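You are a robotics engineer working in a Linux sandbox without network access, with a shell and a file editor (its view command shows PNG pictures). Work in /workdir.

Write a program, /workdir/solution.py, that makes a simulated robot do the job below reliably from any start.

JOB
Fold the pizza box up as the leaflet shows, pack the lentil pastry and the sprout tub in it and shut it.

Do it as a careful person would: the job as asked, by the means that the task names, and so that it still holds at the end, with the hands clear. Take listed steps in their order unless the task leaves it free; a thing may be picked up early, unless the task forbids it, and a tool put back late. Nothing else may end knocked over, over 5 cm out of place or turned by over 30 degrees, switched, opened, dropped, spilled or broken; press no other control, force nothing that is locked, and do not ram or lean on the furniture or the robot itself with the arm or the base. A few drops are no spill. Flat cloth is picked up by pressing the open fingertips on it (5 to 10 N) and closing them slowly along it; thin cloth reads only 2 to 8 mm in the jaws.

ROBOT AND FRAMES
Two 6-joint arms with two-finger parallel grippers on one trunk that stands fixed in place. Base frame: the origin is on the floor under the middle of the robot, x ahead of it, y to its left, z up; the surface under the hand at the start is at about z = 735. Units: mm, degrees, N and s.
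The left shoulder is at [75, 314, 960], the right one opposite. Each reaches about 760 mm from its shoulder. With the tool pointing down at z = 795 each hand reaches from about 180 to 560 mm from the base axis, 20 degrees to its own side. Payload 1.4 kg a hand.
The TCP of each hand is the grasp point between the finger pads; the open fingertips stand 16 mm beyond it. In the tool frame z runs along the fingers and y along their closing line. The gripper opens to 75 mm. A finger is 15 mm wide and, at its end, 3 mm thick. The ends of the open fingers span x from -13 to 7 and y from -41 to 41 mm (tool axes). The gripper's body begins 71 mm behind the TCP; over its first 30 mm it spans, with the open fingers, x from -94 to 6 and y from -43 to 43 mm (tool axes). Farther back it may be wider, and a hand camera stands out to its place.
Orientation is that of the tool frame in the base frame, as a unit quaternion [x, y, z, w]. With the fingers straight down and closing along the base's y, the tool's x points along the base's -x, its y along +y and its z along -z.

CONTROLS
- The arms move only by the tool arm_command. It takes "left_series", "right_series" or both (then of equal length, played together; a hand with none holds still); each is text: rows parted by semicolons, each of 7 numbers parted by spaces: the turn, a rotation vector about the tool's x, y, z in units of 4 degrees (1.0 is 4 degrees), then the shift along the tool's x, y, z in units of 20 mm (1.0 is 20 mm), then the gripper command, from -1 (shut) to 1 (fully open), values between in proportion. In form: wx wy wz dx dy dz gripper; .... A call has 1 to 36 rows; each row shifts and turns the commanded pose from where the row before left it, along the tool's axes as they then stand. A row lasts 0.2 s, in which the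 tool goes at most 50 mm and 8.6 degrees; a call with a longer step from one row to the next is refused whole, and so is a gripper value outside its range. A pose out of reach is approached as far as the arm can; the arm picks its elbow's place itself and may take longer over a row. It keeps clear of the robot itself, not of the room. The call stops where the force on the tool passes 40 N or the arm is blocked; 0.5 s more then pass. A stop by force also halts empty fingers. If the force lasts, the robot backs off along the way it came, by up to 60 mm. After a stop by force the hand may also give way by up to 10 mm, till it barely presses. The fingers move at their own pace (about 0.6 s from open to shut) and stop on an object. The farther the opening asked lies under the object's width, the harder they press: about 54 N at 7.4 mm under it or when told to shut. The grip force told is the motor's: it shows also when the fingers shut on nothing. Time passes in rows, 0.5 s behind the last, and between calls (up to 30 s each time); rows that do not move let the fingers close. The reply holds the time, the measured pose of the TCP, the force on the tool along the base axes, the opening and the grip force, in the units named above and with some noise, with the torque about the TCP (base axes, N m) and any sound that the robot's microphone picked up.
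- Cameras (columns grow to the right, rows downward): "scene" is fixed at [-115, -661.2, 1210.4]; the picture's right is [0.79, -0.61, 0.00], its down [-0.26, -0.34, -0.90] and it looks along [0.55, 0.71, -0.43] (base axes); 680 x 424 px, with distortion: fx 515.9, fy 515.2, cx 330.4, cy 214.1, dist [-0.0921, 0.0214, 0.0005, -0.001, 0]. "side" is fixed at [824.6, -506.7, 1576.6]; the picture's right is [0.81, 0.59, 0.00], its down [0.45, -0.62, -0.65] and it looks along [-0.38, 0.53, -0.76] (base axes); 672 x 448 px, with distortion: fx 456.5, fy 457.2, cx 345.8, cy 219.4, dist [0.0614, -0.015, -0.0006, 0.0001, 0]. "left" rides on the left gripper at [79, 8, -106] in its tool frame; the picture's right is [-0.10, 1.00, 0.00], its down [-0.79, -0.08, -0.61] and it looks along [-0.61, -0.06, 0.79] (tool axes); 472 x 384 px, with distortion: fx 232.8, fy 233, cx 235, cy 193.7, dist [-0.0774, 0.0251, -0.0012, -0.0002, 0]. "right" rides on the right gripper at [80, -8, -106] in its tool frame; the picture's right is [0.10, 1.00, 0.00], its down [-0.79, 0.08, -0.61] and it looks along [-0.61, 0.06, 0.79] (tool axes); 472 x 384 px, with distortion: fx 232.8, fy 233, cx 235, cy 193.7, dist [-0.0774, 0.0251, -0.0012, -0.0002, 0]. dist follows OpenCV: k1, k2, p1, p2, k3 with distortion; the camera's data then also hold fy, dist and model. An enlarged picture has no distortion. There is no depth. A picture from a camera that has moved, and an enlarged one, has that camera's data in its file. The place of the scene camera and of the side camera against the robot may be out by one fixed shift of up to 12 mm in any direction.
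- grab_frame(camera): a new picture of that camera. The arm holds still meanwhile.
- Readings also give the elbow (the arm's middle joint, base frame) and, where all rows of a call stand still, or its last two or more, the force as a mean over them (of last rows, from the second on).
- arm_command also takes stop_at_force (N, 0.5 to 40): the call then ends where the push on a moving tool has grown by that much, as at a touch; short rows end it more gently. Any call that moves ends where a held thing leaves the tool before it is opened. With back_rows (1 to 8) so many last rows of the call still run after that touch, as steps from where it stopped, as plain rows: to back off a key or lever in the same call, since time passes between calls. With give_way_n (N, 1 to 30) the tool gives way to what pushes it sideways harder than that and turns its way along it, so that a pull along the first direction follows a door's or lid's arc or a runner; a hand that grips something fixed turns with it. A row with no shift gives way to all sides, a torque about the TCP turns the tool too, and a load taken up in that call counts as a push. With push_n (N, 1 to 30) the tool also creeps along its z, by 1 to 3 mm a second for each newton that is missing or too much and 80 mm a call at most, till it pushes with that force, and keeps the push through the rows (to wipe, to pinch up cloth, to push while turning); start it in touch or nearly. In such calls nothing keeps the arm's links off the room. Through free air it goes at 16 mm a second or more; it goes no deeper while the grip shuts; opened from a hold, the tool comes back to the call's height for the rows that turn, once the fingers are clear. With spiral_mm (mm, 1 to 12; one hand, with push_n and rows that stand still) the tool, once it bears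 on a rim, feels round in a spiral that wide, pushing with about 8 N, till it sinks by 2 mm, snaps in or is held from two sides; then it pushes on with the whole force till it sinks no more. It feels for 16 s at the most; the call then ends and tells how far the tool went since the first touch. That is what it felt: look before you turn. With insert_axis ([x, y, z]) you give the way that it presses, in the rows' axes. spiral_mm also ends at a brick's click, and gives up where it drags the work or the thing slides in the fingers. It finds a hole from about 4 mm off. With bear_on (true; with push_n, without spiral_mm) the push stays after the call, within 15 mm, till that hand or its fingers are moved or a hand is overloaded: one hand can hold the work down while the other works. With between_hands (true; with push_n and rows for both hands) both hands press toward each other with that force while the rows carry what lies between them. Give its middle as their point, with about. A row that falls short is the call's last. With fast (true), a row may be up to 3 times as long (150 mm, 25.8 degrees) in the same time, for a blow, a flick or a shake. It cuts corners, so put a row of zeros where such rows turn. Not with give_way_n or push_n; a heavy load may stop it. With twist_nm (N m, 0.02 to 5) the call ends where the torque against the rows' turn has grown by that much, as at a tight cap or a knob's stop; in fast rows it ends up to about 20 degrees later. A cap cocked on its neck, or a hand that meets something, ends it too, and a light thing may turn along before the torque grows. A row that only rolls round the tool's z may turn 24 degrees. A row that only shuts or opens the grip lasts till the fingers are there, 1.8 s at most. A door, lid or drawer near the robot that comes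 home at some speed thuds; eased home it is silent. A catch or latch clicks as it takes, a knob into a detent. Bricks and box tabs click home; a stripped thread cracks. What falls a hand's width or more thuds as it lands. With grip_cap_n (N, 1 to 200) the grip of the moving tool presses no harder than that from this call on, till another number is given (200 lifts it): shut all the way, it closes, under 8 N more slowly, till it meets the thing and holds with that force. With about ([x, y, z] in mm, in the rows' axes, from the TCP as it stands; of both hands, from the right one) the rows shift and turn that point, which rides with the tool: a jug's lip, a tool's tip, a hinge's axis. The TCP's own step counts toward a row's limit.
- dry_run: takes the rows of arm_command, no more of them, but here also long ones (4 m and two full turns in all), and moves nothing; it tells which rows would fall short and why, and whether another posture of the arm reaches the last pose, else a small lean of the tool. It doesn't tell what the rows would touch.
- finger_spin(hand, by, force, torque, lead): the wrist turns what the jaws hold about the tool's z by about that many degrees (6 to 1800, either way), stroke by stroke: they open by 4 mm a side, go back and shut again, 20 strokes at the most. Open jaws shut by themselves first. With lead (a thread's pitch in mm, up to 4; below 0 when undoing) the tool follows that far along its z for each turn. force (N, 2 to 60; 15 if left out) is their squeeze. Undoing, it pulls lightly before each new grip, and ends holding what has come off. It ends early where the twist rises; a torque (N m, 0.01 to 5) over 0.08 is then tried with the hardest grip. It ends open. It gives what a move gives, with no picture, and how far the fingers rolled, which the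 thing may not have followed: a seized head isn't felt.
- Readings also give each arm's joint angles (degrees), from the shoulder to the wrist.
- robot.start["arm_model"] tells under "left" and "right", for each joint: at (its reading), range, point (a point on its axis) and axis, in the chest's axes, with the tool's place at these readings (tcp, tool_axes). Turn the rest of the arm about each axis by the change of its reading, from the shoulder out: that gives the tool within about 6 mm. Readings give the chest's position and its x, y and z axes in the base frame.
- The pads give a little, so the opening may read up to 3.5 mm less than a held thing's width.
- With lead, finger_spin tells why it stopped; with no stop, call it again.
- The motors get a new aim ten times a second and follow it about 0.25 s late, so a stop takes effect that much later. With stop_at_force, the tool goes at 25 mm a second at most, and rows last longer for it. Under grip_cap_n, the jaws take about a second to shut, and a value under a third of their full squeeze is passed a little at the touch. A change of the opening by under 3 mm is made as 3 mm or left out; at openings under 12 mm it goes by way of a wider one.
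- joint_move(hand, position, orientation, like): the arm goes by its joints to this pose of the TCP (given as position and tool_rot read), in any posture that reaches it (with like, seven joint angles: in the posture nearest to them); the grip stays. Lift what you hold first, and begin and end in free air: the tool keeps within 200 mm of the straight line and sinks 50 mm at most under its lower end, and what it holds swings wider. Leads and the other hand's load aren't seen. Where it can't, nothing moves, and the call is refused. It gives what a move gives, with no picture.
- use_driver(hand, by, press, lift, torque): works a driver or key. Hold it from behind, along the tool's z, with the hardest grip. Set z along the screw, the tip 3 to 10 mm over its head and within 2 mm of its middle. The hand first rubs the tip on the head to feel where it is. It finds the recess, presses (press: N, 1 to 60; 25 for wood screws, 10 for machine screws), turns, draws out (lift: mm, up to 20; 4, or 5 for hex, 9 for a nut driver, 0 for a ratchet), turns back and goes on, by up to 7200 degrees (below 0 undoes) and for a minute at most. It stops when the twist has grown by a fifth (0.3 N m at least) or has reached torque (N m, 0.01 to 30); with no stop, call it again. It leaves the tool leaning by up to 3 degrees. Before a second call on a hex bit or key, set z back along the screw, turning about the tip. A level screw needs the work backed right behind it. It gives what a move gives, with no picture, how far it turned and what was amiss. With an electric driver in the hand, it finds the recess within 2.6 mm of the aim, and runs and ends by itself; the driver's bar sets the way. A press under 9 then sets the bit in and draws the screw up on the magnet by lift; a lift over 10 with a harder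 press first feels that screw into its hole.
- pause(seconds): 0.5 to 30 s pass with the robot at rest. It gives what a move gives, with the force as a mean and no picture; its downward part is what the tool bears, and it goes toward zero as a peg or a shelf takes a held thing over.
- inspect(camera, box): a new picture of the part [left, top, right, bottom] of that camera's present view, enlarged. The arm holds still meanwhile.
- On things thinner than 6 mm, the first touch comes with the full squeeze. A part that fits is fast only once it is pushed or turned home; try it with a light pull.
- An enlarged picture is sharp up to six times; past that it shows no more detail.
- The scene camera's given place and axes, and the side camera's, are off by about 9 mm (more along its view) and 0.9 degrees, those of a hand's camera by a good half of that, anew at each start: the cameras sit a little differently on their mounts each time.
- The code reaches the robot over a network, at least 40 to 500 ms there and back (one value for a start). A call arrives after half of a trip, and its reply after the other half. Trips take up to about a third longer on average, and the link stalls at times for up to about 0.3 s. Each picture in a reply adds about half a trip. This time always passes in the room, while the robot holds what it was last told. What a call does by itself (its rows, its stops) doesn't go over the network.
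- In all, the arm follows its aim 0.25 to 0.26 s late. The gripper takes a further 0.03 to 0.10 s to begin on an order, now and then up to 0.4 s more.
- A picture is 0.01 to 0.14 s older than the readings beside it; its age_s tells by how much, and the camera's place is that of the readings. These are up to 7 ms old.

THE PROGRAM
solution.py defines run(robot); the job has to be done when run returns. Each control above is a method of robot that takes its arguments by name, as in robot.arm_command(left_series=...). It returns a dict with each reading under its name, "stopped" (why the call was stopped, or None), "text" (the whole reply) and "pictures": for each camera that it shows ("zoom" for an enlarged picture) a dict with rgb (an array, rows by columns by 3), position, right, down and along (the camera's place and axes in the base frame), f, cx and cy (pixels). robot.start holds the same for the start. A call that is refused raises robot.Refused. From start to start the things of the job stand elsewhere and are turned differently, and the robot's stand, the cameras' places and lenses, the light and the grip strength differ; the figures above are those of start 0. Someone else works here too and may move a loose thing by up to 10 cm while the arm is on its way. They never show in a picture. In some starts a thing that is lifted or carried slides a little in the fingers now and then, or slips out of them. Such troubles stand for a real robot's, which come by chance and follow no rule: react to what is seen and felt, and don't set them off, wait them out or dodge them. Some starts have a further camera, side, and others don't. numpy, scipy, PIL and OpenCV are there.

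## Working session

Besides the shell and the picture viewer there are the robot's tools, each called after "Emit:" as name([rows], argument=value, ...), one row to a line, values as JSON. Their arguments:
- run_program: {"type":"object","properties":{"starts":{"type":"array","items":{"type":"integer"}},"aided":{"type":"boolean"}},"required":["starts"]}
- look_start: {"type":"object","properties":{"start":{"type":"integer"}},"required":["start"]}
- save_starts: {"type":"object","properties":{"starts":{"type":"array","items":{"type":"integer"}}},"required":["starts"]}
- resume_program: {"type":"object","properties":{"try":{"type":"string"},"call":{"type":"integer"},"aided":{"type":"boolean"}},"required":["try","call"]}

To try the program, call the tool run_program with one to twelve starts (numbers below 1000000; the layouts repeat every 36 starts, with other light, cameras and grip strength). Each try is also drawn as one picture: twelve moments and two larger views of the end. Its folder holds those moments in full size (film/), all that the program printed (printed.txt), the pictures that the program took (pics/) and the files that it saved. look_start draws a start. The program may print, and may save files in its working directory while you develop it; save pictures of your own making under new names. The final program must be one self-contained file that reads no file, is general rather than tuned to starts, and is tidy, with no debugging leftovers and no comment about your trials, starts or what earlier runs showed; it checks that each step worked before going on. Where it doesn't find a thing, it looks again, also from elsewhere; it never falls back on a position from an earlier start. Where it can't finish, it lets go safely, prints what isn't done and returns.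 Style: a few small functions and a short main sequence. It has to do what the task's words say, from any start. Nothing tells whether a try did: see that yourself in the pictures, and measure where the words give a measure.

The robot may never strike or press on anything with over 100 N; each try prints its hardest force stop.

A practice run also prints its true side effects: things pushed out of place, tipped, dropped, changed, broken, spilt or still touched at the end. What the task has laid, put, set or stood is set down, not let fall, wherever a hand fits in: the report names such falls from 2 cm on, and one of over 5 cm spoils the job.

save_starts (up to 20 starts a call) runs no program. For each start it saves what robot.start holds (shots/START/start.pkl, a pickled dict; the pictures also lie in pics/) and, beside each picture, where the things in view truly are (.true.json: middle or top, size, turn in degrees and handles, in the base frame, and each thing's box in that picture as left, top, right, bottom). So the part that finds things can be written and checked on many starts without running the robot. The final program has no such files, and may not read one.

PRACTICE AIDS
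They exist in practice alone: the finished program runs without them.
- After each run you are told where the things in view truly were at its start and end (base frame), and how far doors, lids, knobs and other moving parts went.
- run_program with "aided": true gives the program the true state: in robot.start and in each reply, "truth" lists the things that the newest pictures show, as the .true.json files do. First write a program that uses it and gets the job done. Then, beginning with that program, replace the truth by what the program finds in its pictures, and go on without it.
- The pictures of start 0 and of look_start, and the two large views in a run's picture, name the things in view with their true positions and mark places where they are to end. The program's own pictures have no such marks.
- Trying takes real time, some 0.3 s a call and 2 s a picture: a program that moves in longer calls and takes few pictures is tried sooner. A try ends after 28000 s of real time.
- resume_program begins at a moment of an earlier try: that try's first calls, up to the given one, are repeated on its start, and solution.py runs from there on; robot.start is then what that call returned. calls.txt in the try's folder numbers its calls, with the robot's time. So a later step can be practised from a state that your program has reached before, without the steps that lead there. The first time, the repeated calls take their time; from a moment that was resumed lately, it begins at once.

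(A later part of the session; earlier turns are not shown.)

```bash
cd /workdir && sed -n 1180,1742p solution.py
```

```text
    rig.play({"right": track[-2::-2] + foot.leaving(max(65, inset + 15))})
    return {name: sprung_back(top), **{f"{name} {end} ear": -8 for end in END.values()}}


def roll_ear(rig, hand, side, end):
    """Take an ear from above, by its faces, and turn it well past square."""
    name, top, radius = f"{SIDE[side]} {END[end]} ear", 16 + EAR_REST[end] / 0.62, 42
    angle = rig.belief.angle(name)

    def merit(choice):
        stance, first = choice
        room = rig.room(hand, [stance.holding(a, radius) for a in (first, 60, 105, top)])
        return min(8, room) - abs(abs(stance.lean) - 90) / 20 - (first - angle) / 10

    stances = [Stance(rig.belief, name, hand, facing, side * 115.7, -side * end * lean)
               for facing in (1, -1) for lean in (60, 75, 90, 105)]
    stance, first = max(product(stances, angle + np.arange(0, 31, 10)), key=merit)
    astride, held = stance.pose(first, radius * way_of(angle)), stance.holding(first, radius)
    rig.travel(hand, [shifted(astride, Z * 40), astride], OPEN)
    rig.play({hand: [(astride, 55), (astride, 36), (astride, 20), (between(astride, held, 0.5), 8)]})
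    pinch(rig, hand, held)
    rig.move(hand, [stance.holding(a, radius) for a in np.linspace(first, top, 16)])
    rig.robot.pause(seconds=5)
    rig.move(hand, [stance.holding(a, radius) for a in np.linspace(top, sprung_back(top), 8)])
    rig.let_go(hand)
    return {name: EAR_REST[end]}


def fold_ears(rig, end):
    bring_blank(rig, WORK)
    hand, spot = ("left", (0, -220)) if end == FRONT else ("right", (0, 165))
    press(rig, OTHER[hand], [spot], 18)
    expected = {}
    for side in SIDE:
        if rig.belief.angle(f"{SIDE[side]} {END[end]} ear") < EAR_REST[end] - 10:
            expected.update(roll_ear(rig, hand, side, end))
    return expected


def raise_front(rig):
    """Push a fingertip against the front panel's free edge and swing it up."""
    bring_blank(rig, WORK)
    press(rig, "right", [(0, -30)], 27, lean=20)
    stance = best_stance(rig, "front", "left", lambda s: [s.pose(90, (100, 0))])

    def edge(angle, bite):
        bend = 0.6 * min(angle, 12)
        return WALL * way_of(angle) + 6.7 * way_of(angle + bend) + (45.3 - bite) * way_of(angle + 2 * bend)

    def at(place):
        return stance.pose(np.interp(place[1], (30, 70), (99, 90)), place, -FINGER)

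    rig.travel("left", [at((104, 30)), at((104, 6))], 0)
    rig.busy.add("left")
    rig.move("left", [at((104, -5))], step=4)
    rig.move("left", [at((90, -6))] + [at((74, up)) for up in (-6, -4, -2, -1, 0, 1, 2, 3, 4, 6, 8)])
    swing = [edge(a, max(27 - a / 3.3, 11 + a / 12)) + (0, 1) for a in [*np.linspace(6, 86, 17), 86]]
    rig.lead("left", [(at(place), 0) for place in swing], 6)
    rig.move("left", [at(edge(a, bite)) for a, bite in ((70, 14), (55, 10), (45, 0), (40, -15))], step=12)
    return {"front": 36, "top": 18, "inner": 3}


def crease_top(rig):
    """Take the inner wall by its faces and bend it over the front wall's top."""
    front, top, inner = (rig.belief.angle(name) for name in ("front", "top", "inner"))
    stance = Stance(rig.belief, "front", "left", lean=25)

    def at(front, top, radius=5):
        return stance.pose(front + top, WALL * way_of(front) + radius * way_of(front + top))

    first, bent, last = (front, top + inner), (20, 104), (45, sprung_back(104))
    rig.travel("left", [at(*first, radius) for radius in (75, 40, 5)], 30)
    pinch(rig, "left", at(*first))
    rig.lead("left", [(at(*key), 0) for key in [*np.linspace(first, bent, 15), bent]], 4)
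    rig.robot.pause(seconds=4)
    rig.move("left", [at(*key) for key in np.linspace(bent, last, 8)])
    rig.play({"left": [(at(*last), 20), (at(*last), 34), (at(*last, 75), 34)]})
    rig.busy.remove("left")
    return {"front": front, "top": 53, "inner": inner}


def astride(stance, opening, up):
    """The fingers pointing down on both sides of the front wall, the outer one on its face."""
    return stance.pose(91, (CARD / 2, up), max(opening, 10) / 2), opening


def rolling(stance):
    """The way of a hand that pushes the front wall up with one finger and draws the inner wall down with the other."""
    front0, top0, inner0 = (stance.belief.angle(name) for name in ("front", "top", "inner"))

    def pushing(front, off=0):
        return stance.pose(np.interp(front, (30, 88), (32, 24)), outer_face(front, 29, off), OPEN / 2), OPEN

    def bending(total, off):
        top = min(88, max(top0, total - 8 - inner0))
        ridge = WALL * way_of(89) + 6.7 * way_of(89 + top)
        return stance.spanning(outer_face(89, 29), ridge + outer_face(89 + max(total, top0 + inner0), 33, off))

    down = [astride(stance, *key) for key in ((36, 26), (33, 19), (30, 13), (28, 10))]
    if front0 > 75 and top0 + inner0 > 160:
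        return [astride(stance, 36, up) for up in (110, 60)] + down
    under = pushing(front0, 6)[0]
    return ([(shifted(under @ pose(p=-Z * 60), Z * 5), OPEN), (under, OPEN)]
            + [pushing(a) for a in (*np.linspace(front0, 88, 4), 88)]
            + [bending(*key) for key in ((0, 8), (70, 0), (86, 0), (102, 0), (118, 0))] + down)


def roll_front(rig):
    """Roll the inner wall over the ears, squeeze it home and stroke it down till its tabs click."""
    press(rig, "right", [(0, -30)], 27, lean=20)
    stance = best_stance(rig, "front", "left", lambda s: [T for T, _ in rolling(s)], leans=range(-30, 31, 10))
    track, clicks = rolling(stance), rig.clicks
    rig.travel("left", [track[0][0], track[1][0]], track[0][1])
    rig.busy.add("left")
    rig.lead("left", track[2:], 1)
    for _ in range(4):
        closing = (22, 10), (16, 11), (0, 13), (0, 14), (0, 14), (0, 14)
        rig.play({"left": [astride(stance, *key) for key in closing]}, grip_cap_n=200)
        rig.play({"left": [astride(stance, 0, up) for up in (13, 13, 13, 11, 9, 7, 5, 3, 1, 0, 0)]}, grip_cap_n=4)
        if rig.clicks > clicks:
            for name in rig.belief.loose - {"front"}:
                rig.belief.expect(name, 90, 2)
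            return {"front": 90}
    raise Trouble("the tabs did not click")


def seat_tabs(rig):
    """Press the top of the front wall flat, so that the tabs stand deep in their slots."""
    T = rig.belief.box() @ tip_at(leaning("left", -90, 0), (0, END_Y - 4.5, WALL + CARD))
    rig.travel("left", [shifted(T, Z * 30), shifted(T, Z * 6)], 0)
    rig.busy.add("left")
    bear_down(rig, "left", lambda asked: bearing("left", T, TIP, -Z * asked), 25)
    rig.robot.pause(seconds=2)
    return {"front": 90}


# ---------------------------------------------------------------- the lid

SHUT = {"back": 88, "lid": 92, "flap": 88, "near wing": 90, "far wing": 90}


def flap_grasp(rig, first, top, last, before=lambda grasp: []):
    def merit(choice):
        room = rig.room("right", before(choice[0]) + choice[0].sweep(first, top, last))
        return min(room, 8) + room / 30 - abs(choice[1]) / 10

    return max(((Grasp(rig.belief, "flap", (0, -330), 90 + slant, facing), slant)
                for slant in range(-30, 31, 15) for facing in (1, -1)), key=merit)[0]


def bend(rig, grasp, first, top, last, hold):
    """With the right hand on a panel, take the creases through these angles, hold at the top and let go."""
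    rig.move("right", grasp.path(first, top, 18))
    rig.robot.pause(seconds=hold)
    rig.move("right", grasp.path(top, last, 9))
    rig.play({"right": [(grasp.pose(last), 20), (grasp.pose(last), 28), (grasp.pose(last, 80), 28)]})
    rig.busy.remove("right")


def raise_lid(rig):
    """Tip the box up on its front edge so that the right hand gets at the flap, and stand the back wall up."""
    hold_front(rig, WORK)
    lifted, level = {"back": -4, "lid": -2, "flap": 12}, {"back": 22, "lid": 5, "flap": 5}
    top, last = {"back": 90, "lid": 14, "flap": 8}, {"back": 42, "lid": 8, "flap": 0}
    holder, box = rig.told("left"), rig.belief.box()

    def tipped(T, angle):
        return box @ about((0, END_Y + CARD / 2, 0), turn(X, -angle)) @ inv(box) @ T

    def approach(grasp):
        return [tipped(grasp.pose(lifted, back), 14) for back in (45, 0)]

    grasp = flap_grasp(rig, level, top, last, approach)
    rig.go("left", [tipped(holder, angle) for angle in (5, 10, 14)])
    try:
        rig.travel("right", approach(grasp), 70)
        pinch(rig, "right", rig.told("right"))
    except Trouble:
        rig.let_go("right")
        rig.move("left", [tipped(holder, angle) for angle in (10, 5, 0)])
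        raise
    angles, path = np.linspace(12, 0, 7), grasp.path(lifted, level, 7)
    rig.play({"left": [(tipped(holder, angle), 0) for angle in angles],
              "right": [(tipped(T, angle), 0) for T, angle in zip(path, angles)]})
    bend(rig, grasp, level, top, last, 4)
    rig.belief.shift("flap", -4, 2)
    return {"back": 35, "lid": 1}


def fold_wing(rig, side):
    """Turn the box so that the right hand can follow this wing all the way, and roll the wing well past square."""
    hold_front(rig, {NEAR: (445, 10, -13), FAR: (400, 10, -28)}[side])
    name, angles = SIDE[side] + " wing", rig.belief.angles()
    top = {name: 162, "back": {NEAR: 60, FAR: 85}[side] - angles["lid"]}
    last = {name: sprung_back(162), "back": 45}

    def plan(slant, ahead):
        grasp = Grasp(rig.belief, name, (side * 112, -276), 90 + side * slant, side)
        first = {name: angles[name] + ahead, "back": angles["back"] - 9 * way_of(ahead)[1]}
        return min(rig.room("right", grasp.sweep(first, top, last)), 10) - ahead / 15 - slant / 5, grasp, first

    _, grasp, first = max((plan(*choice) for choice in product((10, 15, 20), range(0, 61, 15))), key=lambda p: p[0])
    rig.travel("right", [grasp.pose(first, 60), grasp.pose(first)], OPEN)
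    pinch(rig, "right", grasp.pose(first))
    bend(rig, grasp, first, top, last, 5)
    return {name: 91, "back": angles["back"]}


def fold_flap(rig):
    hold_front(rig, WORK)
    top, last = {"flap": 115, "back": 22, "lid": 10}, {"flap": sprung_back(115), "back": 29, "lid": 10}
    grasp = flap_grasp(rig, {}, top, last)
    rig.travel("right", [grasp.pose({}, 60), grasp.pose({})], 50)
    pinch(rig, "right", grasp.pose({}))
    bend(rig, grasp, {}, top, last, 1)
    return {"flap": 62, "back": rig.belief.angle("back")}


def behind(stance, out, up):
    return stance.pose(50, (out, up), -FINGER)


def push_lid_over(rig):
    """Push the lid over with the right fingertips while the left ones keep the box from sliding."""
    back0, lid0 = rig.belief.angle("back"), rig.belief.angle("lid")
    keys = [(0, 0, 155, 42), (50, 10, 150, 45), (70, 12, 140, 50), (90, 14, 110, 55), (90, 28, 80, 55),
            (90, 42, 60, 55), (90, 54, 55, 55), (90, 62, 55, 55), (90, 62, 55, 55)]
    keys = [(max(back, back0), max(lid, lid0), *more) for back, lid, *more in keys]
    keys = [key for key in keys[:-4] if key[1] < 35] + keys[-4:]

    def touching(stance, back, lid, radius, angle, off=0):
        return stance.pose(angle, WALL * way_of(back) + outer_face(back + lid, radius, off), -FINGER)

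    def approach(stance):
        return [touching(stance, back0, lid0, *keys[0][2:], 14) @ pose(p=-Z * back) for back in (50, 0)]

    def poses(stance):
        return approach(stance) + [touching(stance, *key) for key in keys] + [behind(stance, 2, 25)]

    stance = best_stance(rig, "back", "right", poses, (-20, 0, 20), range(-30, 31, 10))
    stop = behind(Stance(rig.belief, "front", "left"), 2, 14)
    rig.travel("left", [stop @ pose(p=-Z * 30), stop], 0)
    rig.busy.add("left")
    rig.travel("right", approach(stance), 0)
    rig.busy.add("right")
    rig.lead("right", [(touching(stance, *key), 0) for key in keys], 2)
    rig.move("left", [stop @ pose(p=-Z * 40)])
    rig.busy.remove("left")
    survey(rig, {"back": 90, "lid": 59})
    return stance


def lid_slope(rig):
    return 180 - rig.belief.angle("back") - rig.belief.angle("lid")


def shut(rig):
    """Lower the lid under one left finger, push the flap in behind the front wall with the other, and press home."""
    if lid_slope(rig) > 30:
        back = push_lid_over(rig)
    else:
        back = best_stance(rig, "back", "right", lambda s: [behind(s, 2, 25)], (-20, 0, 20), range(-30, 31, 10))
        rig.travel("right", [behind(back, 40, 75)], 0)
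        rig.busy.add("right")
    front, highest = Stance(rig.belief, "front", "left"), max(lid_slope(rig), 11)

    def on_lid(slope, ahead, depth=-CARD / 2):
        return (-2 * END_Y, WALL) + (LID + ahead) * way_of(slope) + depth * way_of(slope - 90)

    def jaws(slope, ahead, depth, inner):
        return front.spanning(on_lid(min(slope, highest), ahead, depth), on_lid(min(slope, highest), inner))

    lowering = [front.pose(85, on_lid(slope, -25), -33) for slope in np.linspace(highest + 8, min(17, highest), 4)]
    rig.travel("left", lowering[:1], 66)
    rig.busy.add("left")
    rig.move("left", lowering[1:], step=10)
    rig.move("right", [shifted(rig.told("right"), Z * 15), behind(back, 25, 75), behind(back, 22, 30)], step=15)
    rig.lead("right", [(behind(back, out, 30), 0) for out in (8, 2.5, 1.5)], 1)
    tucking = [(17, 25, 20, -25), (17, 14, 25, -25), (17, 5, 27, -30), (17, -4, 27, -38), (17, -12, 27, -45),
               (17, -14, 27, -47), (14, -14, 27, -47), (11, -12, 26, -47), (9, -8, 21, -47), (7, -5, 16, -46),
               (5, -1, 10, -45), (3, 6, 0, -43), (0, 10, -12, -43), (-1, 10, -12, -43)]
    rig.lead("left", [jaws(*key) for key in tucking], 1)
    rig.robot.pause(seconds=5)
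    rig.move("right", [behind(back, 30, 40)])
    return SHUT


# ---------------------------------------------------------------- the food

Food = namedtuple("Food", "name length width height squeeze tint")
PASTRY = Food("lentil pastry", 116, 44, 29, 2, (0.1, 0.4))
TUB = Food("sprout tub", 56, 56, 34, 8, (0.3, 0.5))


def stencil(food, yaw, bands):
    """Weights that add up the first of these bands round the food's outline and take off the others."""
    along, across = np.tensordot(turn(Z, -yaw)[:2, :2], np.mgrid[-80:81:2, -80:81:2], 1)
    out = np.hypot(np.maximum(np.abs(along) - (food.length - food.width) / 2, 0), across) - food.width / 2
    masks = [(out > low) & (out <= high) for low, high in bands]
    return masks[0] / masks[0].sum() - np.mean([mask / mask.sum() for mask in masks[1:]], 0)


def spot_food(rig, food, up=0):
    """How clearly, from 0 to 1, the left hand's camera shows the tub's green rim or the orange pastry, and where."""
    red, green, blue = from_above(rig, up + food.height * (1 if food is TUB else 0.55))
    orange = np.log(red / blue)
    if food is TUB:
        hue, yaws, bands = np.log(green / np.maximum(red, blue)), [0], ((-5, 0), (3, 12), (-30, -9))
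    else:
        hue, yaws, bands = orange, np.arange(-90, 90, 3), ((-30, 0), (2, 16))
    wood = np.median(hue[orange >= np.nanmean(orange)])
    tint = np.nan_to_num(np.interp(hue - wood, food.tint, (0, 1)))
    scores = np.array([cv2.filter2D(tint, -1, stencil(food, yaw, bands)) for yaw in yaws])
    k, i, j = np.unravel_index(scores.argmax(), scores.shape)
    near = np.linalg.norm(MAP - MAP[i, j], axis=-1) < 40
    x, y, _ = np.average(MAP[near], 0, np.maximum(scores[k, near] - 0.7 * scores.max(), 1e-9))
    return scores.max(), np.array([x, y, yaws[k]])


def find_food(rig, food):
    """Look for a food from where the left hand is, and then all over the table. Returns its (x, y, yaw)."""
    best = spot_food(rig, food)
    for y, x in product((200, 370, 0), (400, 550, 280)):
        if best[0] < 0.58:
            look_at(rig, x, y)
            best = max(best, spot_food(rig, food), key=lambda found: found[0])
    if best[0] < 0.3:
        raise Trouble(f"the {food.name} is not to be seen")
    return best[1]


def wrapped(degrees, period):
    return (degrees + period / 2) % period - period / 2


def outward(x, y):
    return heading_of((x, y) - arm_base("left")[1][:2])


def gripping(grip, up=0):
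    """The left hand's pose on a food at (x, y), rolled from the way in which the arm reaches out, and leant."""
    x, y, roll, lean = grip
    return pose(turn(Z, outward(x, y) + roll) @ leaning("left", 0, lean), (x, y, TABLE + 22 + up))


def food_grips(rig, food, place, goal, lift):
    """The grips on a food that lies at these two (x, y, yaw), leaning alike."""
    def best(lean, x, y, yaw, skews):
        if food is TUB:
            rolls = [(roll, abs(roll) / 30) for roll in range(-90, 91, 30)]
        else:
            rolls = [(wrapped(yaw + flip + skew - outward(x, y), 360), abs(skew) / 5)
                     for flip in (0, 180) for skew in skews]
        rooms = [rig.room("left", [gripping((x, y, roll, lean), up) for up in (0, lift)], 15) for roll, _ in rolls]
        return max((min(8, room) + room / 100 - cost, (x, y, roll, lean)) for room, (roll, cost) in zip(rooms, rolls))

    pairs = [(best(lean, *place, (0, -10, 10, -20, 20)), best(lean, *goal, [0])) for lean in range(-20, 36, 5)]
    first, last = max(pairs, key=lambda pair: min(pair[0][0], pair[1][0]) - abs(pair[0][1][3]) / 10)
    return np.array(first[1]), np.array(last[1])


def follow_food(rig, food, place, grip, leeway, up=0):
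    """Look from close by at a food that is this far up. Returns where it is, and the grip moved to there."""
    score, nearer = spot_food(rig, food, up)
    turned = wrapped(nearer[2] - place[2], 180)
    if score < 0.25 or np.hypot(*(nearer - place)[:2]) > leeway or abs(turned) > 15:
        raise Trouble(f"the {food.name} is not where it was")
    return nearer, np.array([*nearer[:2], grip[2] + turned + outward(*grip[:2]) - outward(*nearer[:2]), grip[3]])


def take_food(rig, food, place, grip):
    """Go down over a food by sight and feel, and shut the fingers softly on it. Returns its place and the grip."""
    rig.travel("left", [gripping(grip, 70)], OPEN)
    for ups in ([55, food.height + 3], [food.height + 3]):
        place, grip = follow_food(rig, food, place, grip, 25)
        rig.go("left", [gripping(grip, up) for up in ups], food.width + 22, step=15)
    rig.busy.add("left")
    rig.move("left", [gripping(grip)], step=3, stop_at_force=6)
    if rig.now["stopped"]:
        follow_food(rig, food, place, grip, 9)
    rig.go("left", [gripping(grip)], step=10)
    rig.move("left", [gripping(grip)] * 9, 0, grip_cap_n=food.squeeze)
    if abs(rig.width("left") - food.width) > 12:
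        raise Trouble(f"the fingers did not get the {food.name}")
    return place, grip


def carry(rig, food, path, step):
    """Go along a path and make sure that the food stays in the fingers."""
    for lead, poses in ((rig.move, path), (rig.go, path[-1:])):
        lead("left", poses, step=step)
        if rig.width("left") < food.width - 18 or "left the tool" in rig.now["text"]:
            raise Trouble(f"the {food.name} slipped out of the fingers")


def move_food(rig, food, place, goal, floor, lift):
    """Set a food down at the goal, `floor` above the table. One that slides in the fingers is put back instead."""
    first, last = food_grips(rig, food, place, goal, lift)
    place, first = take_food(rig, food, place, first)
    across = [gripping(grip, lift) for grip in np.linspace(first, last, 5)]
    carry(rig, food, across[:1], 10)
    try:
        follow_food(rig, food, place, first, 12, lift)
        carry(rig, food, across[1:], 15)
    except Trouble:
        carry(rig, food, across[:1], 15)
        carry(rig, food, [gripping(first, 1)], 6)
        raise
    carry(rig, food, [gripping(last, floor + 1)], 6)
    rig.let_go("left")


def clear_way(rig):
    """Move food that lies where the blank has to go farther to the left."""
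    start = rig.belief.corners()
    limit = max(start[:, 1].max(), apply(on_table(*near_work(rig)) @ inv(rig.belief.box()), start)[:, 1].max()) + 20
    for food in sorted((PASTRY, TUB), key=lambda food: -find_food(rig, food)[1]):
        for _ in range(4):
            x, y, yaw = find_food(rig, food)
            if y - food.length / 2 > limit:
                break
            attempt(rig, move_food, food, (x, y, yaw), (min(x, 540), limit + 25 + food.length / 2, 90), 0, 42)
        else:
            raise Trouble(f"the {food.name} is still in the way")


def spine(rig, food, place):
    """Points along the middle of a food that lies at (x, y, yaw), in the box frame."""
    half = (food.length - food.width) / 2
    points = place[:2] + np.linspace(-half, half, 9)[:, None] * way_of(place[2])
    return apply(inv(rig.belief.box()), np.pad(points, ((0, 0), (0, 1))))[:, :2]


def in_tray(rig, food, place):
    return (np.abs(spine(rig, food, place)) + food.width / 2 < (SIDE_X + 6, END_Y + 6)).all()


def free_spot(rig, food):
    """Where in the tray a food goes: the pastry along the near wall, the tub well clear of it."""
    if food is PASTRY:
        return -36, -2
    pastry = spine(rig, PASTRY, find_food(rig, PASTRY))
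    return max(product((34, 0, -34), (15, 34, -15, -34)),
               key=lambda spot: min(64, np.linalg.norm(pastry - spot, axis=1).min()))


def pack(rig, food):
    """Put a food into the tray. One that has slipped into it is taken up again and set in its place."""
    settled = False
    for _ in range(6):
        survey(rig)
        place = find_food(rig, food)
        inside = in_tray(rig, food, place)
        if inside and settled:
            return
        goal = *apply(rig.belief.box(), (*free_spot(rig, food), 0))[:2], rig.belief["box"][2] + 90
        settled = attempt(rig, move_food, food, place, goal, CARD, WALL + 14 + food.length / 4) is not None or inside
    raise Trouble(f"the {food.name} is not in the box")


# ---------------------------------------------------------------- the job

def attempt(rig, action, *details):
    """Do an action and take the hands off, also where it goes wrong. Returns the creases it worked, or None."""
    try:
        return action(rig, *details) or {}
    except (Trouble, rig.robot.Refused) as trouble:
        print(f"{action.__name__}: {trouble}")
        rig.aim = {hand: tool_pose(rig.now, hand) for hand in HANDS}
    finally:
        for hand in HANDS:
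            rig.let_go(hand)


def work(rig, wanted, action, *details):
    """Do an action and see what came of it; where it went wrong, any crease may have moved, or none."""
    halfway = {name: (rig.belief.angle(name) + angle) / 2 for name, angle in wanted.items()}
    survey(rig, attempt(rig, action, *details) or {**rig.belief.loose_angles(), **halfway})


def short_of(rig, wanted):
    return max(angle - rig.belief.angle(name) for name, angle in wanted.items())


def until(rig, wanted, tries, action, *details):
    """Repeat an action till the creases stand at least at the wanted angles."""
    for _ in range(tries):
        if short_of(rig, wanted) <= 0:
            return
        work(rig, wanted, action, *details)
    if short_of(rig, wanted) > 9:
        raise Trouble(f"the {', '.join(wanted)} would not stay folded")


def get_ready(rig):
    find_box(rig)
    calibrate(rig)
    rig.edge = table_edge(rig)
    clear_way(rig)
    bring_blank(rig, near_work(rig))
    calibrate(rig)


def fold_sides(rig):
    for side, name in SIDE.items():
        until(rig, {name: 80}, 20, raise_wall, side)


def fold_all_ears(rig):
    for end in (BACK, FRONT):
        until(rig, {f"{name} {END[end]} ear": EAR_REST[end] - 10 for name in SIDE.values()}, 3, fold_ears, end)


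def fold_front(rig):
    until(rig, {"front": 28}, 5, raise_front)
    until(rig, {"top": 42}, 3, crease_top)
    for _ in range(4):
        work(rig, {"front": 70, "top": 65, "inner": 60}, roll_front)
        if rig.clicks and rig.belief.angle("front") > 80:
            work(rig, {"front": 90}, seat_tabs)
            if rig.belief.angle("front") > 84:
                while rig.belief.loose:
                    rig.belief.expect(rig.belief.loose.pop(), 90, 1)
                return
        survey(rig, rig.belief.loose_angles())
    raise Trouble("the tabs would not click home")


def fold_lid(rig):
    until(rig, {"back": 20}, 4, raise_lid)
    for side, name in SIDE.items():
        until(rig, {name + " wing": 86}, 3, fold_wing, side)
    until(rig, {"flap": 48}, 3, fold_flap)


def pack_food(rig):
    for food in (PASTRY, TUB):
        pack(rig, food)


def shut_box(rig):
    for _ in range(4):
        if lid_slope(rig) > 4:
            if not is_at(rig, WORK, (30, 40, 8)):
                work(rig, {}, hold_front, WORK)
            until(rig, {"flap": 48}, 3, fold_flap)
            work(rig, SHUT, shut)
    if lid_slope(rig) > 4 or short_of(rig, {name + " wing": 45 for name in SIDE.values()}) > 0:
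        raise Trouble("the lid would not stay shut with its wings inside")


STEPS = [("bring the blank within reach", get_ready), ("fold the side walls up", fold_sides),
         ("fold the ears in", fold_all_ears), ("fold the front wall up and over", fold_front),
         ("fold the lid, its wings and its flap", fold_lid), ("pack the food", pack_food), ("shut the box", shut_box)]


def run(robot):
    rig = Rig(robot)
    for done, (_, step) in enumerate(STEPS):
        if all(attempt(rig, step) is None for _ in range(2)):
            print("Stopped. Not done: " + "; ".join(text for text, _ in STEPS[done:]) + ".")
            return
    print("The box is folded, packed and shut.")
```

Emit:
run_program(starts=[3784,3821,3858,3895,3932,3969,4006,4043,4080,4117,4154,4191])

```text
start 3784: the program ran to its end; ended at 1153 s after 729 calls; force stops 0; side effects: none; picture: runs/107_start3784/film.png
truly, at the start (base frame, mm): pizza box middle [452.0, -78.0, 736.0], turned 179.0 degrees; lentil pastry middle [352.0, 185.0, 749.0], turned -69.0 degrees; pizza box inside top [452.0, -80.0, 738.0], turned 179.0 degrees; sprout tub middle [504.0, 222.0, 752.0], turned -95.0 degrees; pizza box right lid wing middle [346.0, -305.0, 736.0], turned to 0.0 degrees (shut 90.0, open 0.0); pizza box lid flap middle [444.0, -411.0, 736.0], turned to 0.0 degrees (shut 90.0, open 0.0); pizza box right front ear middle [344.0, 42.0, 736.0], turned to -0.0 degrees (shut 90.0, open 0.0); pizza box inner wall middle [456.0, 92.0, 736.0], turned to 0.0 degrees (shut 90.0, open 0.0); pizza box lid middle [446.0, -305.0, 736.0], turned to 0.0 degrees (shut 90.0, open 0.0); pizza box wall top middle [455.0, 65.0, 736.0], turned to -0.0 degrees (shut 90.0, open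 0.0); pizza box front wall middle [454.0, 37.0, 736.0], turned to -0.0 degrees (shut 90.0, open 0.0); pizza box right back ear middle [339.0, -191.0, 736.0], turned to 0.0 degrees (shut 90.0, open 0.0); pizza box back wall middle [449.0, -194.0, 736.0], turned to -0.0 degrees (shut 90.0, open 0.0); pizza box left lid wing middle [547.0, -310.0, 736.0], turned to 0.0 degrees (shut 90.0, open 0.0); pizza box right side middle [341.0, -76.0, 736.0], turned to 0.0 degrees (shut 90.0, open 0.0); pizza box left front ear middle [565.0, 36.0, 736.0], turned to -0.0 degrees (shut 90.0, open 0.0)
truly, at the end (base frame, mm): pizza box middle [386.0, -41.0, 736.0], turned -179.0 degrees; lentil pastry middle [351.0, -48.0, 752.0], turned -89.0 degrees; pizza box inside top [386.0, -43.0, 738.0], turned -179.0 degrees; sprout tub middle [422.0, -29.0, 755.0], turned -128.0 degrees; pizza box wall top middle [385.0, 47.0, 785.0], turned to 86.8 degrees (shut 90.0, open 0.0); pizza box front wall middle [385.0, 51.0, 761.0], turned to 89.4 degrees (shut 90.0, open 0.0); pizza box inner wall middle [385.0, 44.0, 761.0], turned to 92.3 degrees (shut 90.0, open 0.0); pizza box right front ear middle [327.0, 46.0, 761.0], turned to 89.6 degrees (shut 90.0, open 0.0); pizza box lid flap middle [385.0, 39.0, 762.0], turned to 87.1 degrees (shut 90.0, open 0.0); pizza box back wall middle [387.0, -133.0, 761.0], turned to 88.3 degrees (shut 90.0, open 0.0); pizza box left front ear middle [442.0, 48.0, 761.0], turned to 89.6 degrees (shut 90.0, open 0.0); pizza box right back ear middle [328.0, -130.0, 761.0], turned to 90.7 degrees (shut 90.0, open 0.0); pizza box left back ear middle [447.0, -128.0, 761.0], turned to 90.7 degrees (shut 90.0, open 0.0); pizza box lid middle [386.0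, -48.0, 783.0], turned to 92.8 degrees (shut 90.0, open 0.0); pizza box right lid wing middle [304.0, -46.0, 764.0], turned to 90.9 degrees (shut 90.0, open 0.0); pizza box right side middle [299.0, -43.0, 761.0], turned to 89.3 degrees (shut 90.0, open 0.0)
truly, parts that move: pizza box right lid wing turns from 90 (shut) to 0 (open) degrees: 0 at the start, 0 to 157.4 on the way, 90.9 at the end; pizza box lid flap turns from 90 (shut) to 0 (open) degrees: 0 at the start, -18 to 114.5 on the way, 87.1 at the end; pizza box right front ear turns from 90 (shut) to 0 (open) degrees: -0 at the start, -23.3 to 137.3 on the way, 89.6 at the end; pizza box inner wall turns from 90 (shut) to 0 (open) degrees: 0 at the start, -0.1 to 108.5 on the way, 92.3 at the end; pizza box lid turns from 90 (shut) to 0 (open) degrees: 0 at the start, -1.1 to 92.8 on the way, 92.8 at the end; pizza box wall top turns from 90 (shut) to 0 (open) degrees: -0 at the start, -0.2 to 98.9 on the way, 86.8 at the end; pizza box front wall turns from 90 (shut) to 0 (open) degrees: -0 at the start, -1.5 to 91.2 on the way, 89.4 at the end; pizza box right back ear turns from 90 (shut) to 0 (open) degrees: 0 at the start, -23.3 to 160.4 on the way, 90.7 at the end
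move_food: the lentil pastry is not where it was
The box is folded, packed and shut.

start 3821: the program ran to its end; ended at 1375 s after 870 calls; force stops 0; side effects: none; picture: runs/107_start3821/film.png
truly, at the start (base frame, mm): pizza box middle [515.0, -180.0, 736.0], turned 178.0 degrees; lentil pastry middle [402.0, 122.0, 749.0], turned -94.0 degrees; pizza box inside top [515.0, -181.0, 738.0], turned 178.0 degrees; sprout tub middle [571.0, 140.0, 752.0], turned -123.0 degrees; pizza box right side middle [405.0, -176.0, 736.0], turned to 0.0 degrees (shut 90.0, open 0.0); pizza box right back ear middle [401.0, -292.0, 736.0], turned to 0.0 degrees (shut 90.0, open 0.0); pizza box right front ear middle [408.0, -59.0, 736.0], turned to -0.0 degrees (shut 90.0, open 0.0); pizza box back wall middle [512.0, -295.0, 736.0], turned to -0.0 degrees (shut 90.0, open 0.0); pizza box front wall middle [519.0, -64.0, 736.0], turned to -0.0 degrees (shut 90.0, open 0.0); pizza box wall top middle [519.0, -37.0, 736.0], turned to -0.0 degrees (shut 90.0, open 0.0); pizza box right lid wing middle [408.0, -406.0, 736.0], turned to 0.0 degrees (shut 90.0, open 0.0); pizza box inner wall middle [520.0, -10.0, 736.0], turned to 0.0 degrees (shut 90.0, open 0.0); pizza box left side middle [626.0, -183.0, 736.0], turned to 0.0 degrees (shut 90.0, open 0.0); pizza box lid middle [508.0, -406.0, 736.0], turned to 0.0 degrees (shut 90.0, open 0.0); pizza box left back ear middle [622.0, -298.0, 736.0], turned to 0.0 degrees (shut 90.0, open 0.0); pizza box left front ear middle [629.0, -66.0, 736.0], turned to -0.0 degrees (shut 90.0, open 0.0)
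truly, at the end (base frame, mm): pizza box middle [384.0, -56.0, 736.0], turned 180.0 degrees; lentil pastry middle [347.0, -65.0, 752.0], turned -90.0 degrees; pizza box inside top [384.0, -57.0, 738.0], turned 180.0 degrees; sprout tub middle [421.0, -43.0, 755.0], turned -149.0 degrees; pizza box wall top middle [384.0, 33.0, 785.0], turned to 86.7 degrees (shut 90.0, open 0.0); pizza box front wall middle [384.0, 36.0, 761.0], turned to 89.4 degrees (shut 90.0, open 0.0); pizza box inner wall middle [384.0, 29.0, 761.0], turned to 92.4 degrees (shut 90.0, open 0.0); pizza box right front ear middle [327.0, 33.0, 761.0], turned to 89.6 degrees (shut 90.0, open 0.0); pizza box lid flap middle [384.0, 25.0, 761.0], turned to 86.3 degrees (shut 90.0, open 0.0); pizza box back wall middle [383.0, -148.0, 761.0], turned to 87.7 degrees (shut 90.0, open 0.0); pizza box right back ear middle [324.0, -144.0, 761.0], turned to 89.9 degrees (shut 90.0, open 0.0); pizza box left front ear middle [442.0, 32.0, 761.0], turned to 89.6 degrees (shut 90.0, open 0.0); pizza box left back ear middle [443.0, -144.0, 761.0], turned to 89.9 degrees (shut 90.0, open 0.0); pizza box lid middle [384.0, -63.0, 783.0], turned to 93.4 degrees (shut 90.0, open 0.0); pizza box right lid wing middle [302.0, -59.0, 764.0], turned to 90.5 degrees (shut 90.0, open 0.0); pizza box right side middle [297.0, -55.0, 761.0], turned to 89.4 degrees (shut 90.0, open 0.0)
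truly, parts that move: pizza box right side turns from 90 (shut) to 0 (open) degrees: 0 at the start, 0 to 141.4 on the way, 89.4 at the end; pizza box right back ear turns from 90 (shut) to 0 (open) degrees: 0 at the start, -14.4 to 160.6 on the way, 89.9 at the end; pizza box right front ear turns from 90 (shut) to 0 (open) degrees: -0 at the start, -14.4 to 138 on the way, 89.6 at the end; pizza box back wall turns from 90 (shut) to 0 (open) degrees: -0 at the start, -3 to 90.5 on the way, 87.7 at the end; pizza box front wall turns from 90 (shut) to 0 (open) degrees: -0 at the start, -4.2 to 90.8 on the way, 89.4 at the end; pizza box wall top turns from 90 (shut) to 0 (open) degrees: -0 at the start, -0.3 to 98.5 on the way, 86.7 at the end; pizza box right lid wing turns from 90 (shut) to 0 (open) degrees: 0 at the start, 0 to 158.9 on the way, 90.5 at the end; pizza box inner wall turns from 90 (shut) to 0 (open) degrees: 0 at the start, 0 to 106.7 on the way, 92.4 at the end
The box is folded, packed and shut.

start 3858: the program ran to its end; ended at 1258 s after 689 calls; force stops 0; side effects: none; picture: runs/107_start3858/film.png
truly, at the start (base frame, mm): pizza box middle [447.0, -69.0, 736.0], turned 169.0 degrees; lentil pastry middle [358.0, 202.0, 749.0], turned -108.0 degrees; pizza box inside top [447.0, -71.0, 738.0], turned 169.0 degrees; sprout tub middle [471.0, 216.0, 752.0], turned -102.0 degrees; pizza box lid flap middle [381.0, -395.0, 736.0], turned to 0.0 degrees (shut 90.0, open 0.0); pizza box right front ear middle [362.0, 68.0, 736.0], turned to -0.0 degrees (shut 90.0, open 0.0); pizza box inner wall middle [481.0, 98.0, 736.0], turned to 0.0 degrees (shut 90.0, open 0.0); pizza box wall top middle [476.0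, 71.0, 736.0], turned to -0.0 degrees (shut 90.0, open 0.0); pizza box lid middle [402.0, -291.0, 736.0], turned to 0.0 degrees (shut 90.0, open 0.0); pizza box front wall middle [470.0, 44.0, 736.0], turned to -0.0 degrees (shut 90.0, open 0.0); pizza box right lid wing middle [303.0, -274.0, 736.0], turned to 0.0 degrees (shut 90.0, open 0.0); pizza box left lid wing middle [500.0, -314.0, 736.0], turned to 0.0 degrees (shut 90.0, open 0.0); pizza box right side middle [339.0, -47.0, 736.0], turned to 0.0 degrees (shut 90.0, open 0.0); pizza box left front ear middle [579.0, 24.0, 736.0], turned to -0.0 degrees (shut 90.0, open 0.0); pizza box back wall middle [424.0, -183.0, 736.0], turned to -0.0 degrees (shut 90.0, open 0.0); pizza box right back ear middle [316.0, -160.0, 736.0], turned to 0.0 degrees (shut 90.0, open 0.0)
truly, at the end (base frame, mm): pizza box middle [378.0, -50.0, 736.0], turned 180.0 degrees; lentil pastry middle [341.0, -49.0, 752.0], turned 90.0 degrees; pizza box inside top [378.0, -51.0, 738.0], turned 180.0 degrees; sprout tub middle [414.0, -38.0, 755.0], turned -134.0 degrees; pizza box wall top middle [379.0, 39.0, 785.0], turned to 87.3 degrees (shut 90.0, open 0.0); pizza box front wall middle [379.0, 42.0, 761.0], turned to 89.4 degrees (shut 90.0, open 0.0); pizza box inner wall middle [379.0, 35.0, 761.0], turned to 91.8 degrees (shut 90.0, open 0.0); pizza box right front ear middle [321.0, 39.0, 761.0], turned to 89.6 degrees (shut 90.0, open 0.0); pizza box back wall middle [377.0, -142.0, 761.0], turned to 88.3 degrees (shut 90.0, open 0.0); pizza box lid flap middle [379.0, 31.0, 760.0], turned to 86.5 degrees (shut 90.0, open 0.0); pizza box right back ear middle [318.0, -137.0, 761.0], turned to 90.6 degrees (shut 90.0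, open 0.0); pizza box left front ear middle [436.0, 38.0, 761.0], turned to 89.6 degrees (shut 90.0, open 0.0); pizza box left back ear middle [437.0, -139.0, 761.0], turned to 89.5 degrees (shut 90.0, open 0.0); pizza box lid middle [378.0, -56.0, 782.0], turned to 93.4 degrees (shut 90.0, open 0.0); pizza box right lid wing middle [296.0, -53.0, 763.0], turned to 90.8 degrees (shut 90.0, open 0.0); pizza box right side middle [291.0, -49.0, 761.0], turned to 89.5 degrees (shut 90.0, open 0.0)
truly, parts that move: pizza box lid flap turns from 90 (shut) to 0 (open) degrees: 0 at the start, -15.5 to 116.2 on the way, 86.5 at the end; pizza box right front ear turns from 90 (shut) to 0 (open) degrees: -0 at the start, -14.2 to 138.6 on the way, 89.6 at the end; pizza box inner wall turns from 90 (shut) to 0 (open) degrees: 0 at the start, -0.1 to 108.7 on the way, 91.8 at the end; pizza box wall top turns from 90 (shut) to 0 (open) degrees: -0 at the start, -0 to 98.5 on the way, 87.3 at the end; pizza box lid turns from 90 (shut) to 0 (open) degrees: 0 at the start, -1.3 to 93.4 on the way, 93.4 at the end; pizza box front wall turns from 90 (shut) to 0 (open) degrees: -0 at the start, -2 to 90.8 on the way, 89.4 at the end; pizza box right lid wing turns from 90 (shut) to 0 (open) degrees: 0 at the start, 0 to 159.4 on the way, 90.8 at the end; pizza box left lid wing turns from 90 (shut) to 0 (open) degrees: 0 at the start, 0 to 157.2 on the way, 90.1 at the end
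The box is folded, packed and shut.

start 3895: the program ran to its end; ended at 1325 s after 830 calls; force stops 1, the hardest at 40 N; side effects: none; picture: runs/107_start3895/film.png
truly, at the start (base frame, mm): pizza box middle [469.0, -141.0, 736.0], turned 161.0 degrees; lentil pastry middle [380.0, 144.0, 749.0], turned -90.0 degrees; pizza box inside top [468.0, -143.0, 738.0], turned 161.0 degrees; sprout tub middle [513.0, 114.0, 752.0], turned -117.0 degrees; pizza box right side middle [364.0, -104.0, 736.0], turned to 0.0 degrees (shut 90.0, open 0.0); pizza box right back ear middle [326.0, -213.0, 736.0], turned to 0.0 degrees (shut 90.0, open 0.0); pizza box back wall middle [430.0, -250.0, 736.0], turned to -0.0 degrees (shut 90.0, open 0.0); pizza box right front ear middle [404.0, 6.0, 736.0], turned to -0.0 degrees (shut 90.0, open 0.0); pizza box right lid wing middle [297.0, -324.0, 736.0], turned to 0.0 degrees (shut 90.0, open 0.0); pizza box front wall middle [507.0, -32.0, 736.0], turned to -0.0 degrees (shut 90.0, open 0.0); pizza box lid middle [393.0, -355.0, 736.0], turned to 0.0 degrees (shut 90.0, open 0.0); pizza box left side middle [573.0, -178.0, 736.0], turned to 0.0 degrees (shut 90.0, open 0.0); pizza box left back ear middle [534.0, -287.0, 736.0], turned to 0.0 degrees (shut 90.0, open 0.0); pizza box wall top middle [516.0, -6.0, 736.0], turned to -0.0 degrees (shut 90.0, open 0.0); pizza box inner wall middle [525.0, 19.0, 736.0], turned to 0.0 degrees (shut 90.0, open 0.0); pizza box left lid wing middle [487.0, -391.0, 736.0], turned to 0.0 degrees (shut 90.0, open 0.0)
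truly, at the end (base frame, mm): pizza box middle [379.0, -58.0, 736.0], turned -180.0 degrees; lentil pastry middle [344.0, -65.0, 752.0], turned -92.0 degrees; pizza box inside top [379.0, -59.0, 738.0], turned -180.0 degrees; sprout tub middle [417.0, -46.0, 755.0], turned -140.0 degrees; pizza box wall top middle [379.0, 31.0, 785.0], turned to 86.9 degrees (shut 90.0, open 0.0); pizza box front wall middle [379.0, 34.0, 761.0], turned to 89.4 degrees (shut 90.0, open 0.0); pizza box back wall middle [379.0, -150.0, 761.0], turned to 87.4 degrees (shut 90.0, open 0.0); pizza box inner wall middle [379.0, 27.0, 761.0], turned to 92.3 degrees (shut 90.0, open 0.0); pizza box lid flap middle [379.0, 23.0, 764.0], turned to 86.6 degrees (shut 90.0, open 0.0); pizza box right front ear middle [321.0, 31.0, 761.0], turned to 89.6 degrees (shut 90.0, open 0.0); pizza box right back ear middle [319.0, -146.0, 761.0], turned to 89.5 degrees (shut 90.0, open 0.0); pizza box left front ear middle [436.0, 31.0, 761.0], turned to 89.6 degrees (shut 90.0, open 0.0); pizza box left back ear middle [439.0, -146.0, 761.0], turned to 89.5 degrees (shut 90.0, open 0.0); pizza box lid middle [379.0, -65.0, 784.0], turned to 93.0 degrees (shut 90.0, open 0.0); pizza box right lid wing middle [297.0, -62.0, 765.0], turned to 91.3 degrees (shut 90.0, open 0.0); pizza box right side middle [292.0, -58.0, 761.0], turned to 89.3 degrees (shut 90.0, open 0.0)
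truly, parts that move: pizza box right side turns from 90 (shut) to 0 (open) degrees: 0 at the start, 0 to 143.5 on the way, 89.3 at the end; pizza box right back ear turns from 90 (shut) to 0 (open) degrees: 0 at the start, -16.4 to 160.7 on the way, 89.5 at the end; pizza box back wall turns from 90 (shut) to 0 (open) degrees: -0 at the start, -1 to 90.5 on the way, 87.4 at the end; pizza box right front ear turns from 90 (shut) to 0 (open) degrees: -0 at the start, -16.1 to 137.6 on the way, 89.6 at the end; pizza box right lid wing turns from 90 (shut) to 0 (open) degrees: 0 at the start, 0 to 158.9 on the way, 91.3 at the end; pizza box front wall turns from 90 (shut) to 0 (open) degrees: -0 at the start, -0.2 to 91.1 on the way, 89.4 at the end; pizza box lid turns from 90 (shut) to 0 (open) degrees: 0 at the start, -1.4 to 93 on the way, 93 at the end; pizza box left side turns from 90 (shut) to 0 (open) degrees: 0 at the start, 0 to 142.7 on the way, 89.3 at the end
raise_wall: the right hand met too much resistance
The box is folded, packed and shut.

start 3932: the program ran to its end; ended at 1112 s after 680 calls; force stops 0; side effects: none; picture: runs/107_start3932/film.png
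truly, at the start (base frame, mm): pizza box middle [459.0, -26.0, 736.0], turned 177.0 degrees; lentil pastry middle [419.0, 258.0, 749.0], turned -103.0 degrees; pizza box inside top [459.0, -28.0, 738.0], turned 177.0 degrees; sprout tub middle [550.0, 248.0, 752.0], turned -110.0 degrees; pizza box lid flap middle [439.0, -358.0, 736.0], turned to 0.0 degrees (shut 90.0, open 0.0); pizza box right lid wing middle [345.0, -249.0, 736.0], turned to 0.0 degrees (shut 90.0, open 0.0); pizza box lid middle [446.0, -252.0, 736.0], turned to 0.0 degrees (shut 90.0, open 0.0); pizza box left lid wing middle [546.0, -261.0, 736.0], turned to 0.0 degrees (shut 90.0, open 0.0); pizza box right back ear middle [342.0, -134.0, 736.0], turned to 0.0 degrees (shut 90.0, open 0.0); pizza box back wall middle [452.0, -142.0, 736.0], turned to -0.0 degrees (shut 90.0, open 0.0); pizza box left back ear middle [563.0, -148.0, 736.0], turned to 0.0 degrees (shut 90.0, open 0.0)
truly, at the end (base frame, mm): pizza box middle [388.0, -44.0, 736.0], turned -180.0 degrees; lentil pastry middle [353.0, -45.0, 752.0], turned 90.0 degrees; pizza box inside top [388.0, -46.0, 738.0], turned -180.0 degrees; sprout tub middle [423.0, -28.0, 755.0], turned -147.0 degrees; pizza box wall top middle [387.0, 44.0, 785.0], turned to 87.0 degrees (shut 90.0, open 0.0); pizza box front wall middle [387.0, 47.0, 761.0], turned to 89.4 degrees (shut 90.0, open 0.0); pizza box inner wall middle [387.0, 40.0, 761.0], turned to 92.1 degrees (shut 90.0, open 0.0); pizza box right front ear middle [330.0, 44.0, 761.0], turned to 89.6 degrees (shut 90.0, open 0.0); pizza box lid flap middle [387.0, 36.0, 762.0], turned to 86.7 degrees (shut 90.0, open 0.0); pizza box back wall middle [389.0, -137.0, 761.0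], turned to 87.8 degrees (shut 90.0, open 0.0); pizza box left front ear middle [445.0, 44.0, 761.0], turned to 89.6 degrees (shut 90.0, open 0.0); pizza box right back ear middle [329.0, -133.0, 761.0], turned to 90.0 degrees (shut 90.0, open 0.0); pizza box left back ear middle [448.0, -132.0, 761.0], turned to 90.0 degrees (shut 90.0, open 0.0); pizza box lid middle [388.0, -51.0, 783.0], turned to 93.1 degrees (shut 90.0, open 0.0); pizza box right lid wing middle [306.0, -49.0, 764.0], turned to 90.6 degrees (shut 90.0, open 0.0); pizza box right side middle [301.0, -45.0, 761.0], turned to 89.3 degrees (shut 90.0, open 0.0)
truly, parts that move: pizza box lid flap turns from 90 (shut) to 0 (open) degrees: 0 at the start, -17.6 to 114.5 on the way, 86.7 at the end; pizza box right lid wing turns from 90 (shut) to 0 (open) degrees: 0 at the start, 0 to 158.4 on the way, 90.6 at the end; pizza box lid turns from 90 (shut) to 0 (open) degrees: 0 at the start, -1.2 to 93.1 on the way, 93.1 at the end; pizza box left lid wing turns from 90 (shut) to 0 (open) degrees: 0 at the start, -0.2 to 157.4 on the way, 90.1 at the end; pizza box right back ear turns from 90 (shut) to 0 (open) degrees: 0 at the start, -12.1 to 161 on the way, 90 at the end; pizza box back wall turns from 90 (shut) to 0 (open) degrees: -0 at the start, -1.9 to 90.5 on the way, 87.8 at the end; pizza box left back ear turns from 90 (shut) to 0 (open) degrees: 0 at the start, -36.3 to 158.5 on the way, 90 at the end; pizza box right side turns from 90 (shut) to 0 (open) degrees: 0 at the start, 0 to 141.8 on the way, 89.3 at the end
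The box is folded, packed and shut.

start 3969: the program ran to its end; ended at 1298 s after 798 calls; force stops 1, the hardest at 40 N; side effects: none; picture: runs/107_start3969/film.png
truly, at the start (base frame, mm): pizza box middle [395.0, -236.0, 736.0], turned -170.0 degrees; lentil pastry middle [271.0, 89.0, 749.0], turned -109.0 degrees; pizza box inside top [395.0, -238.0, 738.0], turned -170.0 degrees; sprout tub middle [446.0, 68.0, 752.0], turned -74.0 degrees; pizza box right side middle [286.0, -255.0, 736.0], turned to 0.0 degrees (shut 90.0, open 0.0); pizza box inner wall middle [366.0, -68.0, 736.0], turned to 0.0 degrees (shut 90.0, open 0.0); pizza box right front ear middle [266.0, -139.0, 736.0], turned to -0.0 degrees (shut 90.0, open 0.0); pizza box front wall middle [375.0, -122.0, 736.0], turned to -0.0 degrees (shut 90.0, open 0.0); pizza box wall top middle [370.0, -95.0, 736.0], turned to -0.0 degrees (shut 90.0, open 0.0); pizza box right back ear middle [306.0, -368.0, 736.0], turned to 0.0 degrees (shut 90.0, open 0.0); pizza box back wall middle [415.0, -350.0, 736.0], turned to -0.0 degrees (shut 90.0, open 0.0); pizza box left side middle [504.0, -217.0, 736.0], turned to 0.0 degrees (shut 90.0, open 0.0); pizza box left front ear middle [484.0, -101.0, 736.0], turned to -0.0 degrees (shut 90.0, open 0.0); pizza box left back ear middle [523.0, -331.0, 736.0], turned to 0.0 degrees (shut 90.0, open 0.0); pizza box right lid wing middle [335.0, -479.0, 736.0], turned to 0.0 degrees (shut 90.0, open 0.0); pizza box lid middle [433.0, -459.0, 736.0], turned to 0.0 degrees (shut 90.0, open 0.0)
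truly, at the end (base frame, mm): pizza box middle [381.0, -53.0, 736.0], turned -179.0 degrees; lentil pastry middle [344.0, -62.0, 752.0], turned -90.0 degrees; pizza box inside top [382.0, -55.0, 738.0], turned -179.0 degrees; sprout tub middle [419.0, -40.0, 755.0], turned -89.0 degrees; pizza box wall top middle [381.0, 36.0, 785.0], turned to 86.6 degrees (shut 90.0, open 0.0); pizza box front wall middle [381.0, 39.0, 761.0], turned to 89.4 degrees (shut 90.0, open 0.0); pizza box inner wall middle [381.0, 32.0, 761.0], turned to 92.6 degrees (shut 90.0, open 0.0); pizza box right front ear middle [323.0, 35.0, 761.0], turned to 89.6 degrees (shut 90.0, open 0.0); pizza box lid flap middle [381.0, 27.0, 763.0], turned to 86.4 degrees (shut 90.0, open 0.0); pizza box back wall middle [382.0, -146.0, 761.0], turned to 87.4 degrees (shut 90.0, open 0.0); pizza box right back ear middle [323.0, -142.0, 761.0], turned to 89.5 degrees (shut 90.0, open 0.0); pizza box left front ear middle [438.0, 36.0, 761.0], turned to 89.6 degrees (shut 90.0, open 0.0); pizza box left back ear middle [442.0, -141.0, 761.0], turned to 89.6 degrees (shut 90.0, open 0.0); pizza box lid middle [382.0, -60.0, 783.0], turned to 93.3 degrees (shut 90.0, open 0.0); pizza box right lid wing middle [300.0, -58.0, 765.0], turned to 90.3 degrees (shut 90.0, open 0.0); pizza box right side middle [295.0, -54.0, 761.0], turned to 89.3 degrees (shut 90.0, open 0.0)
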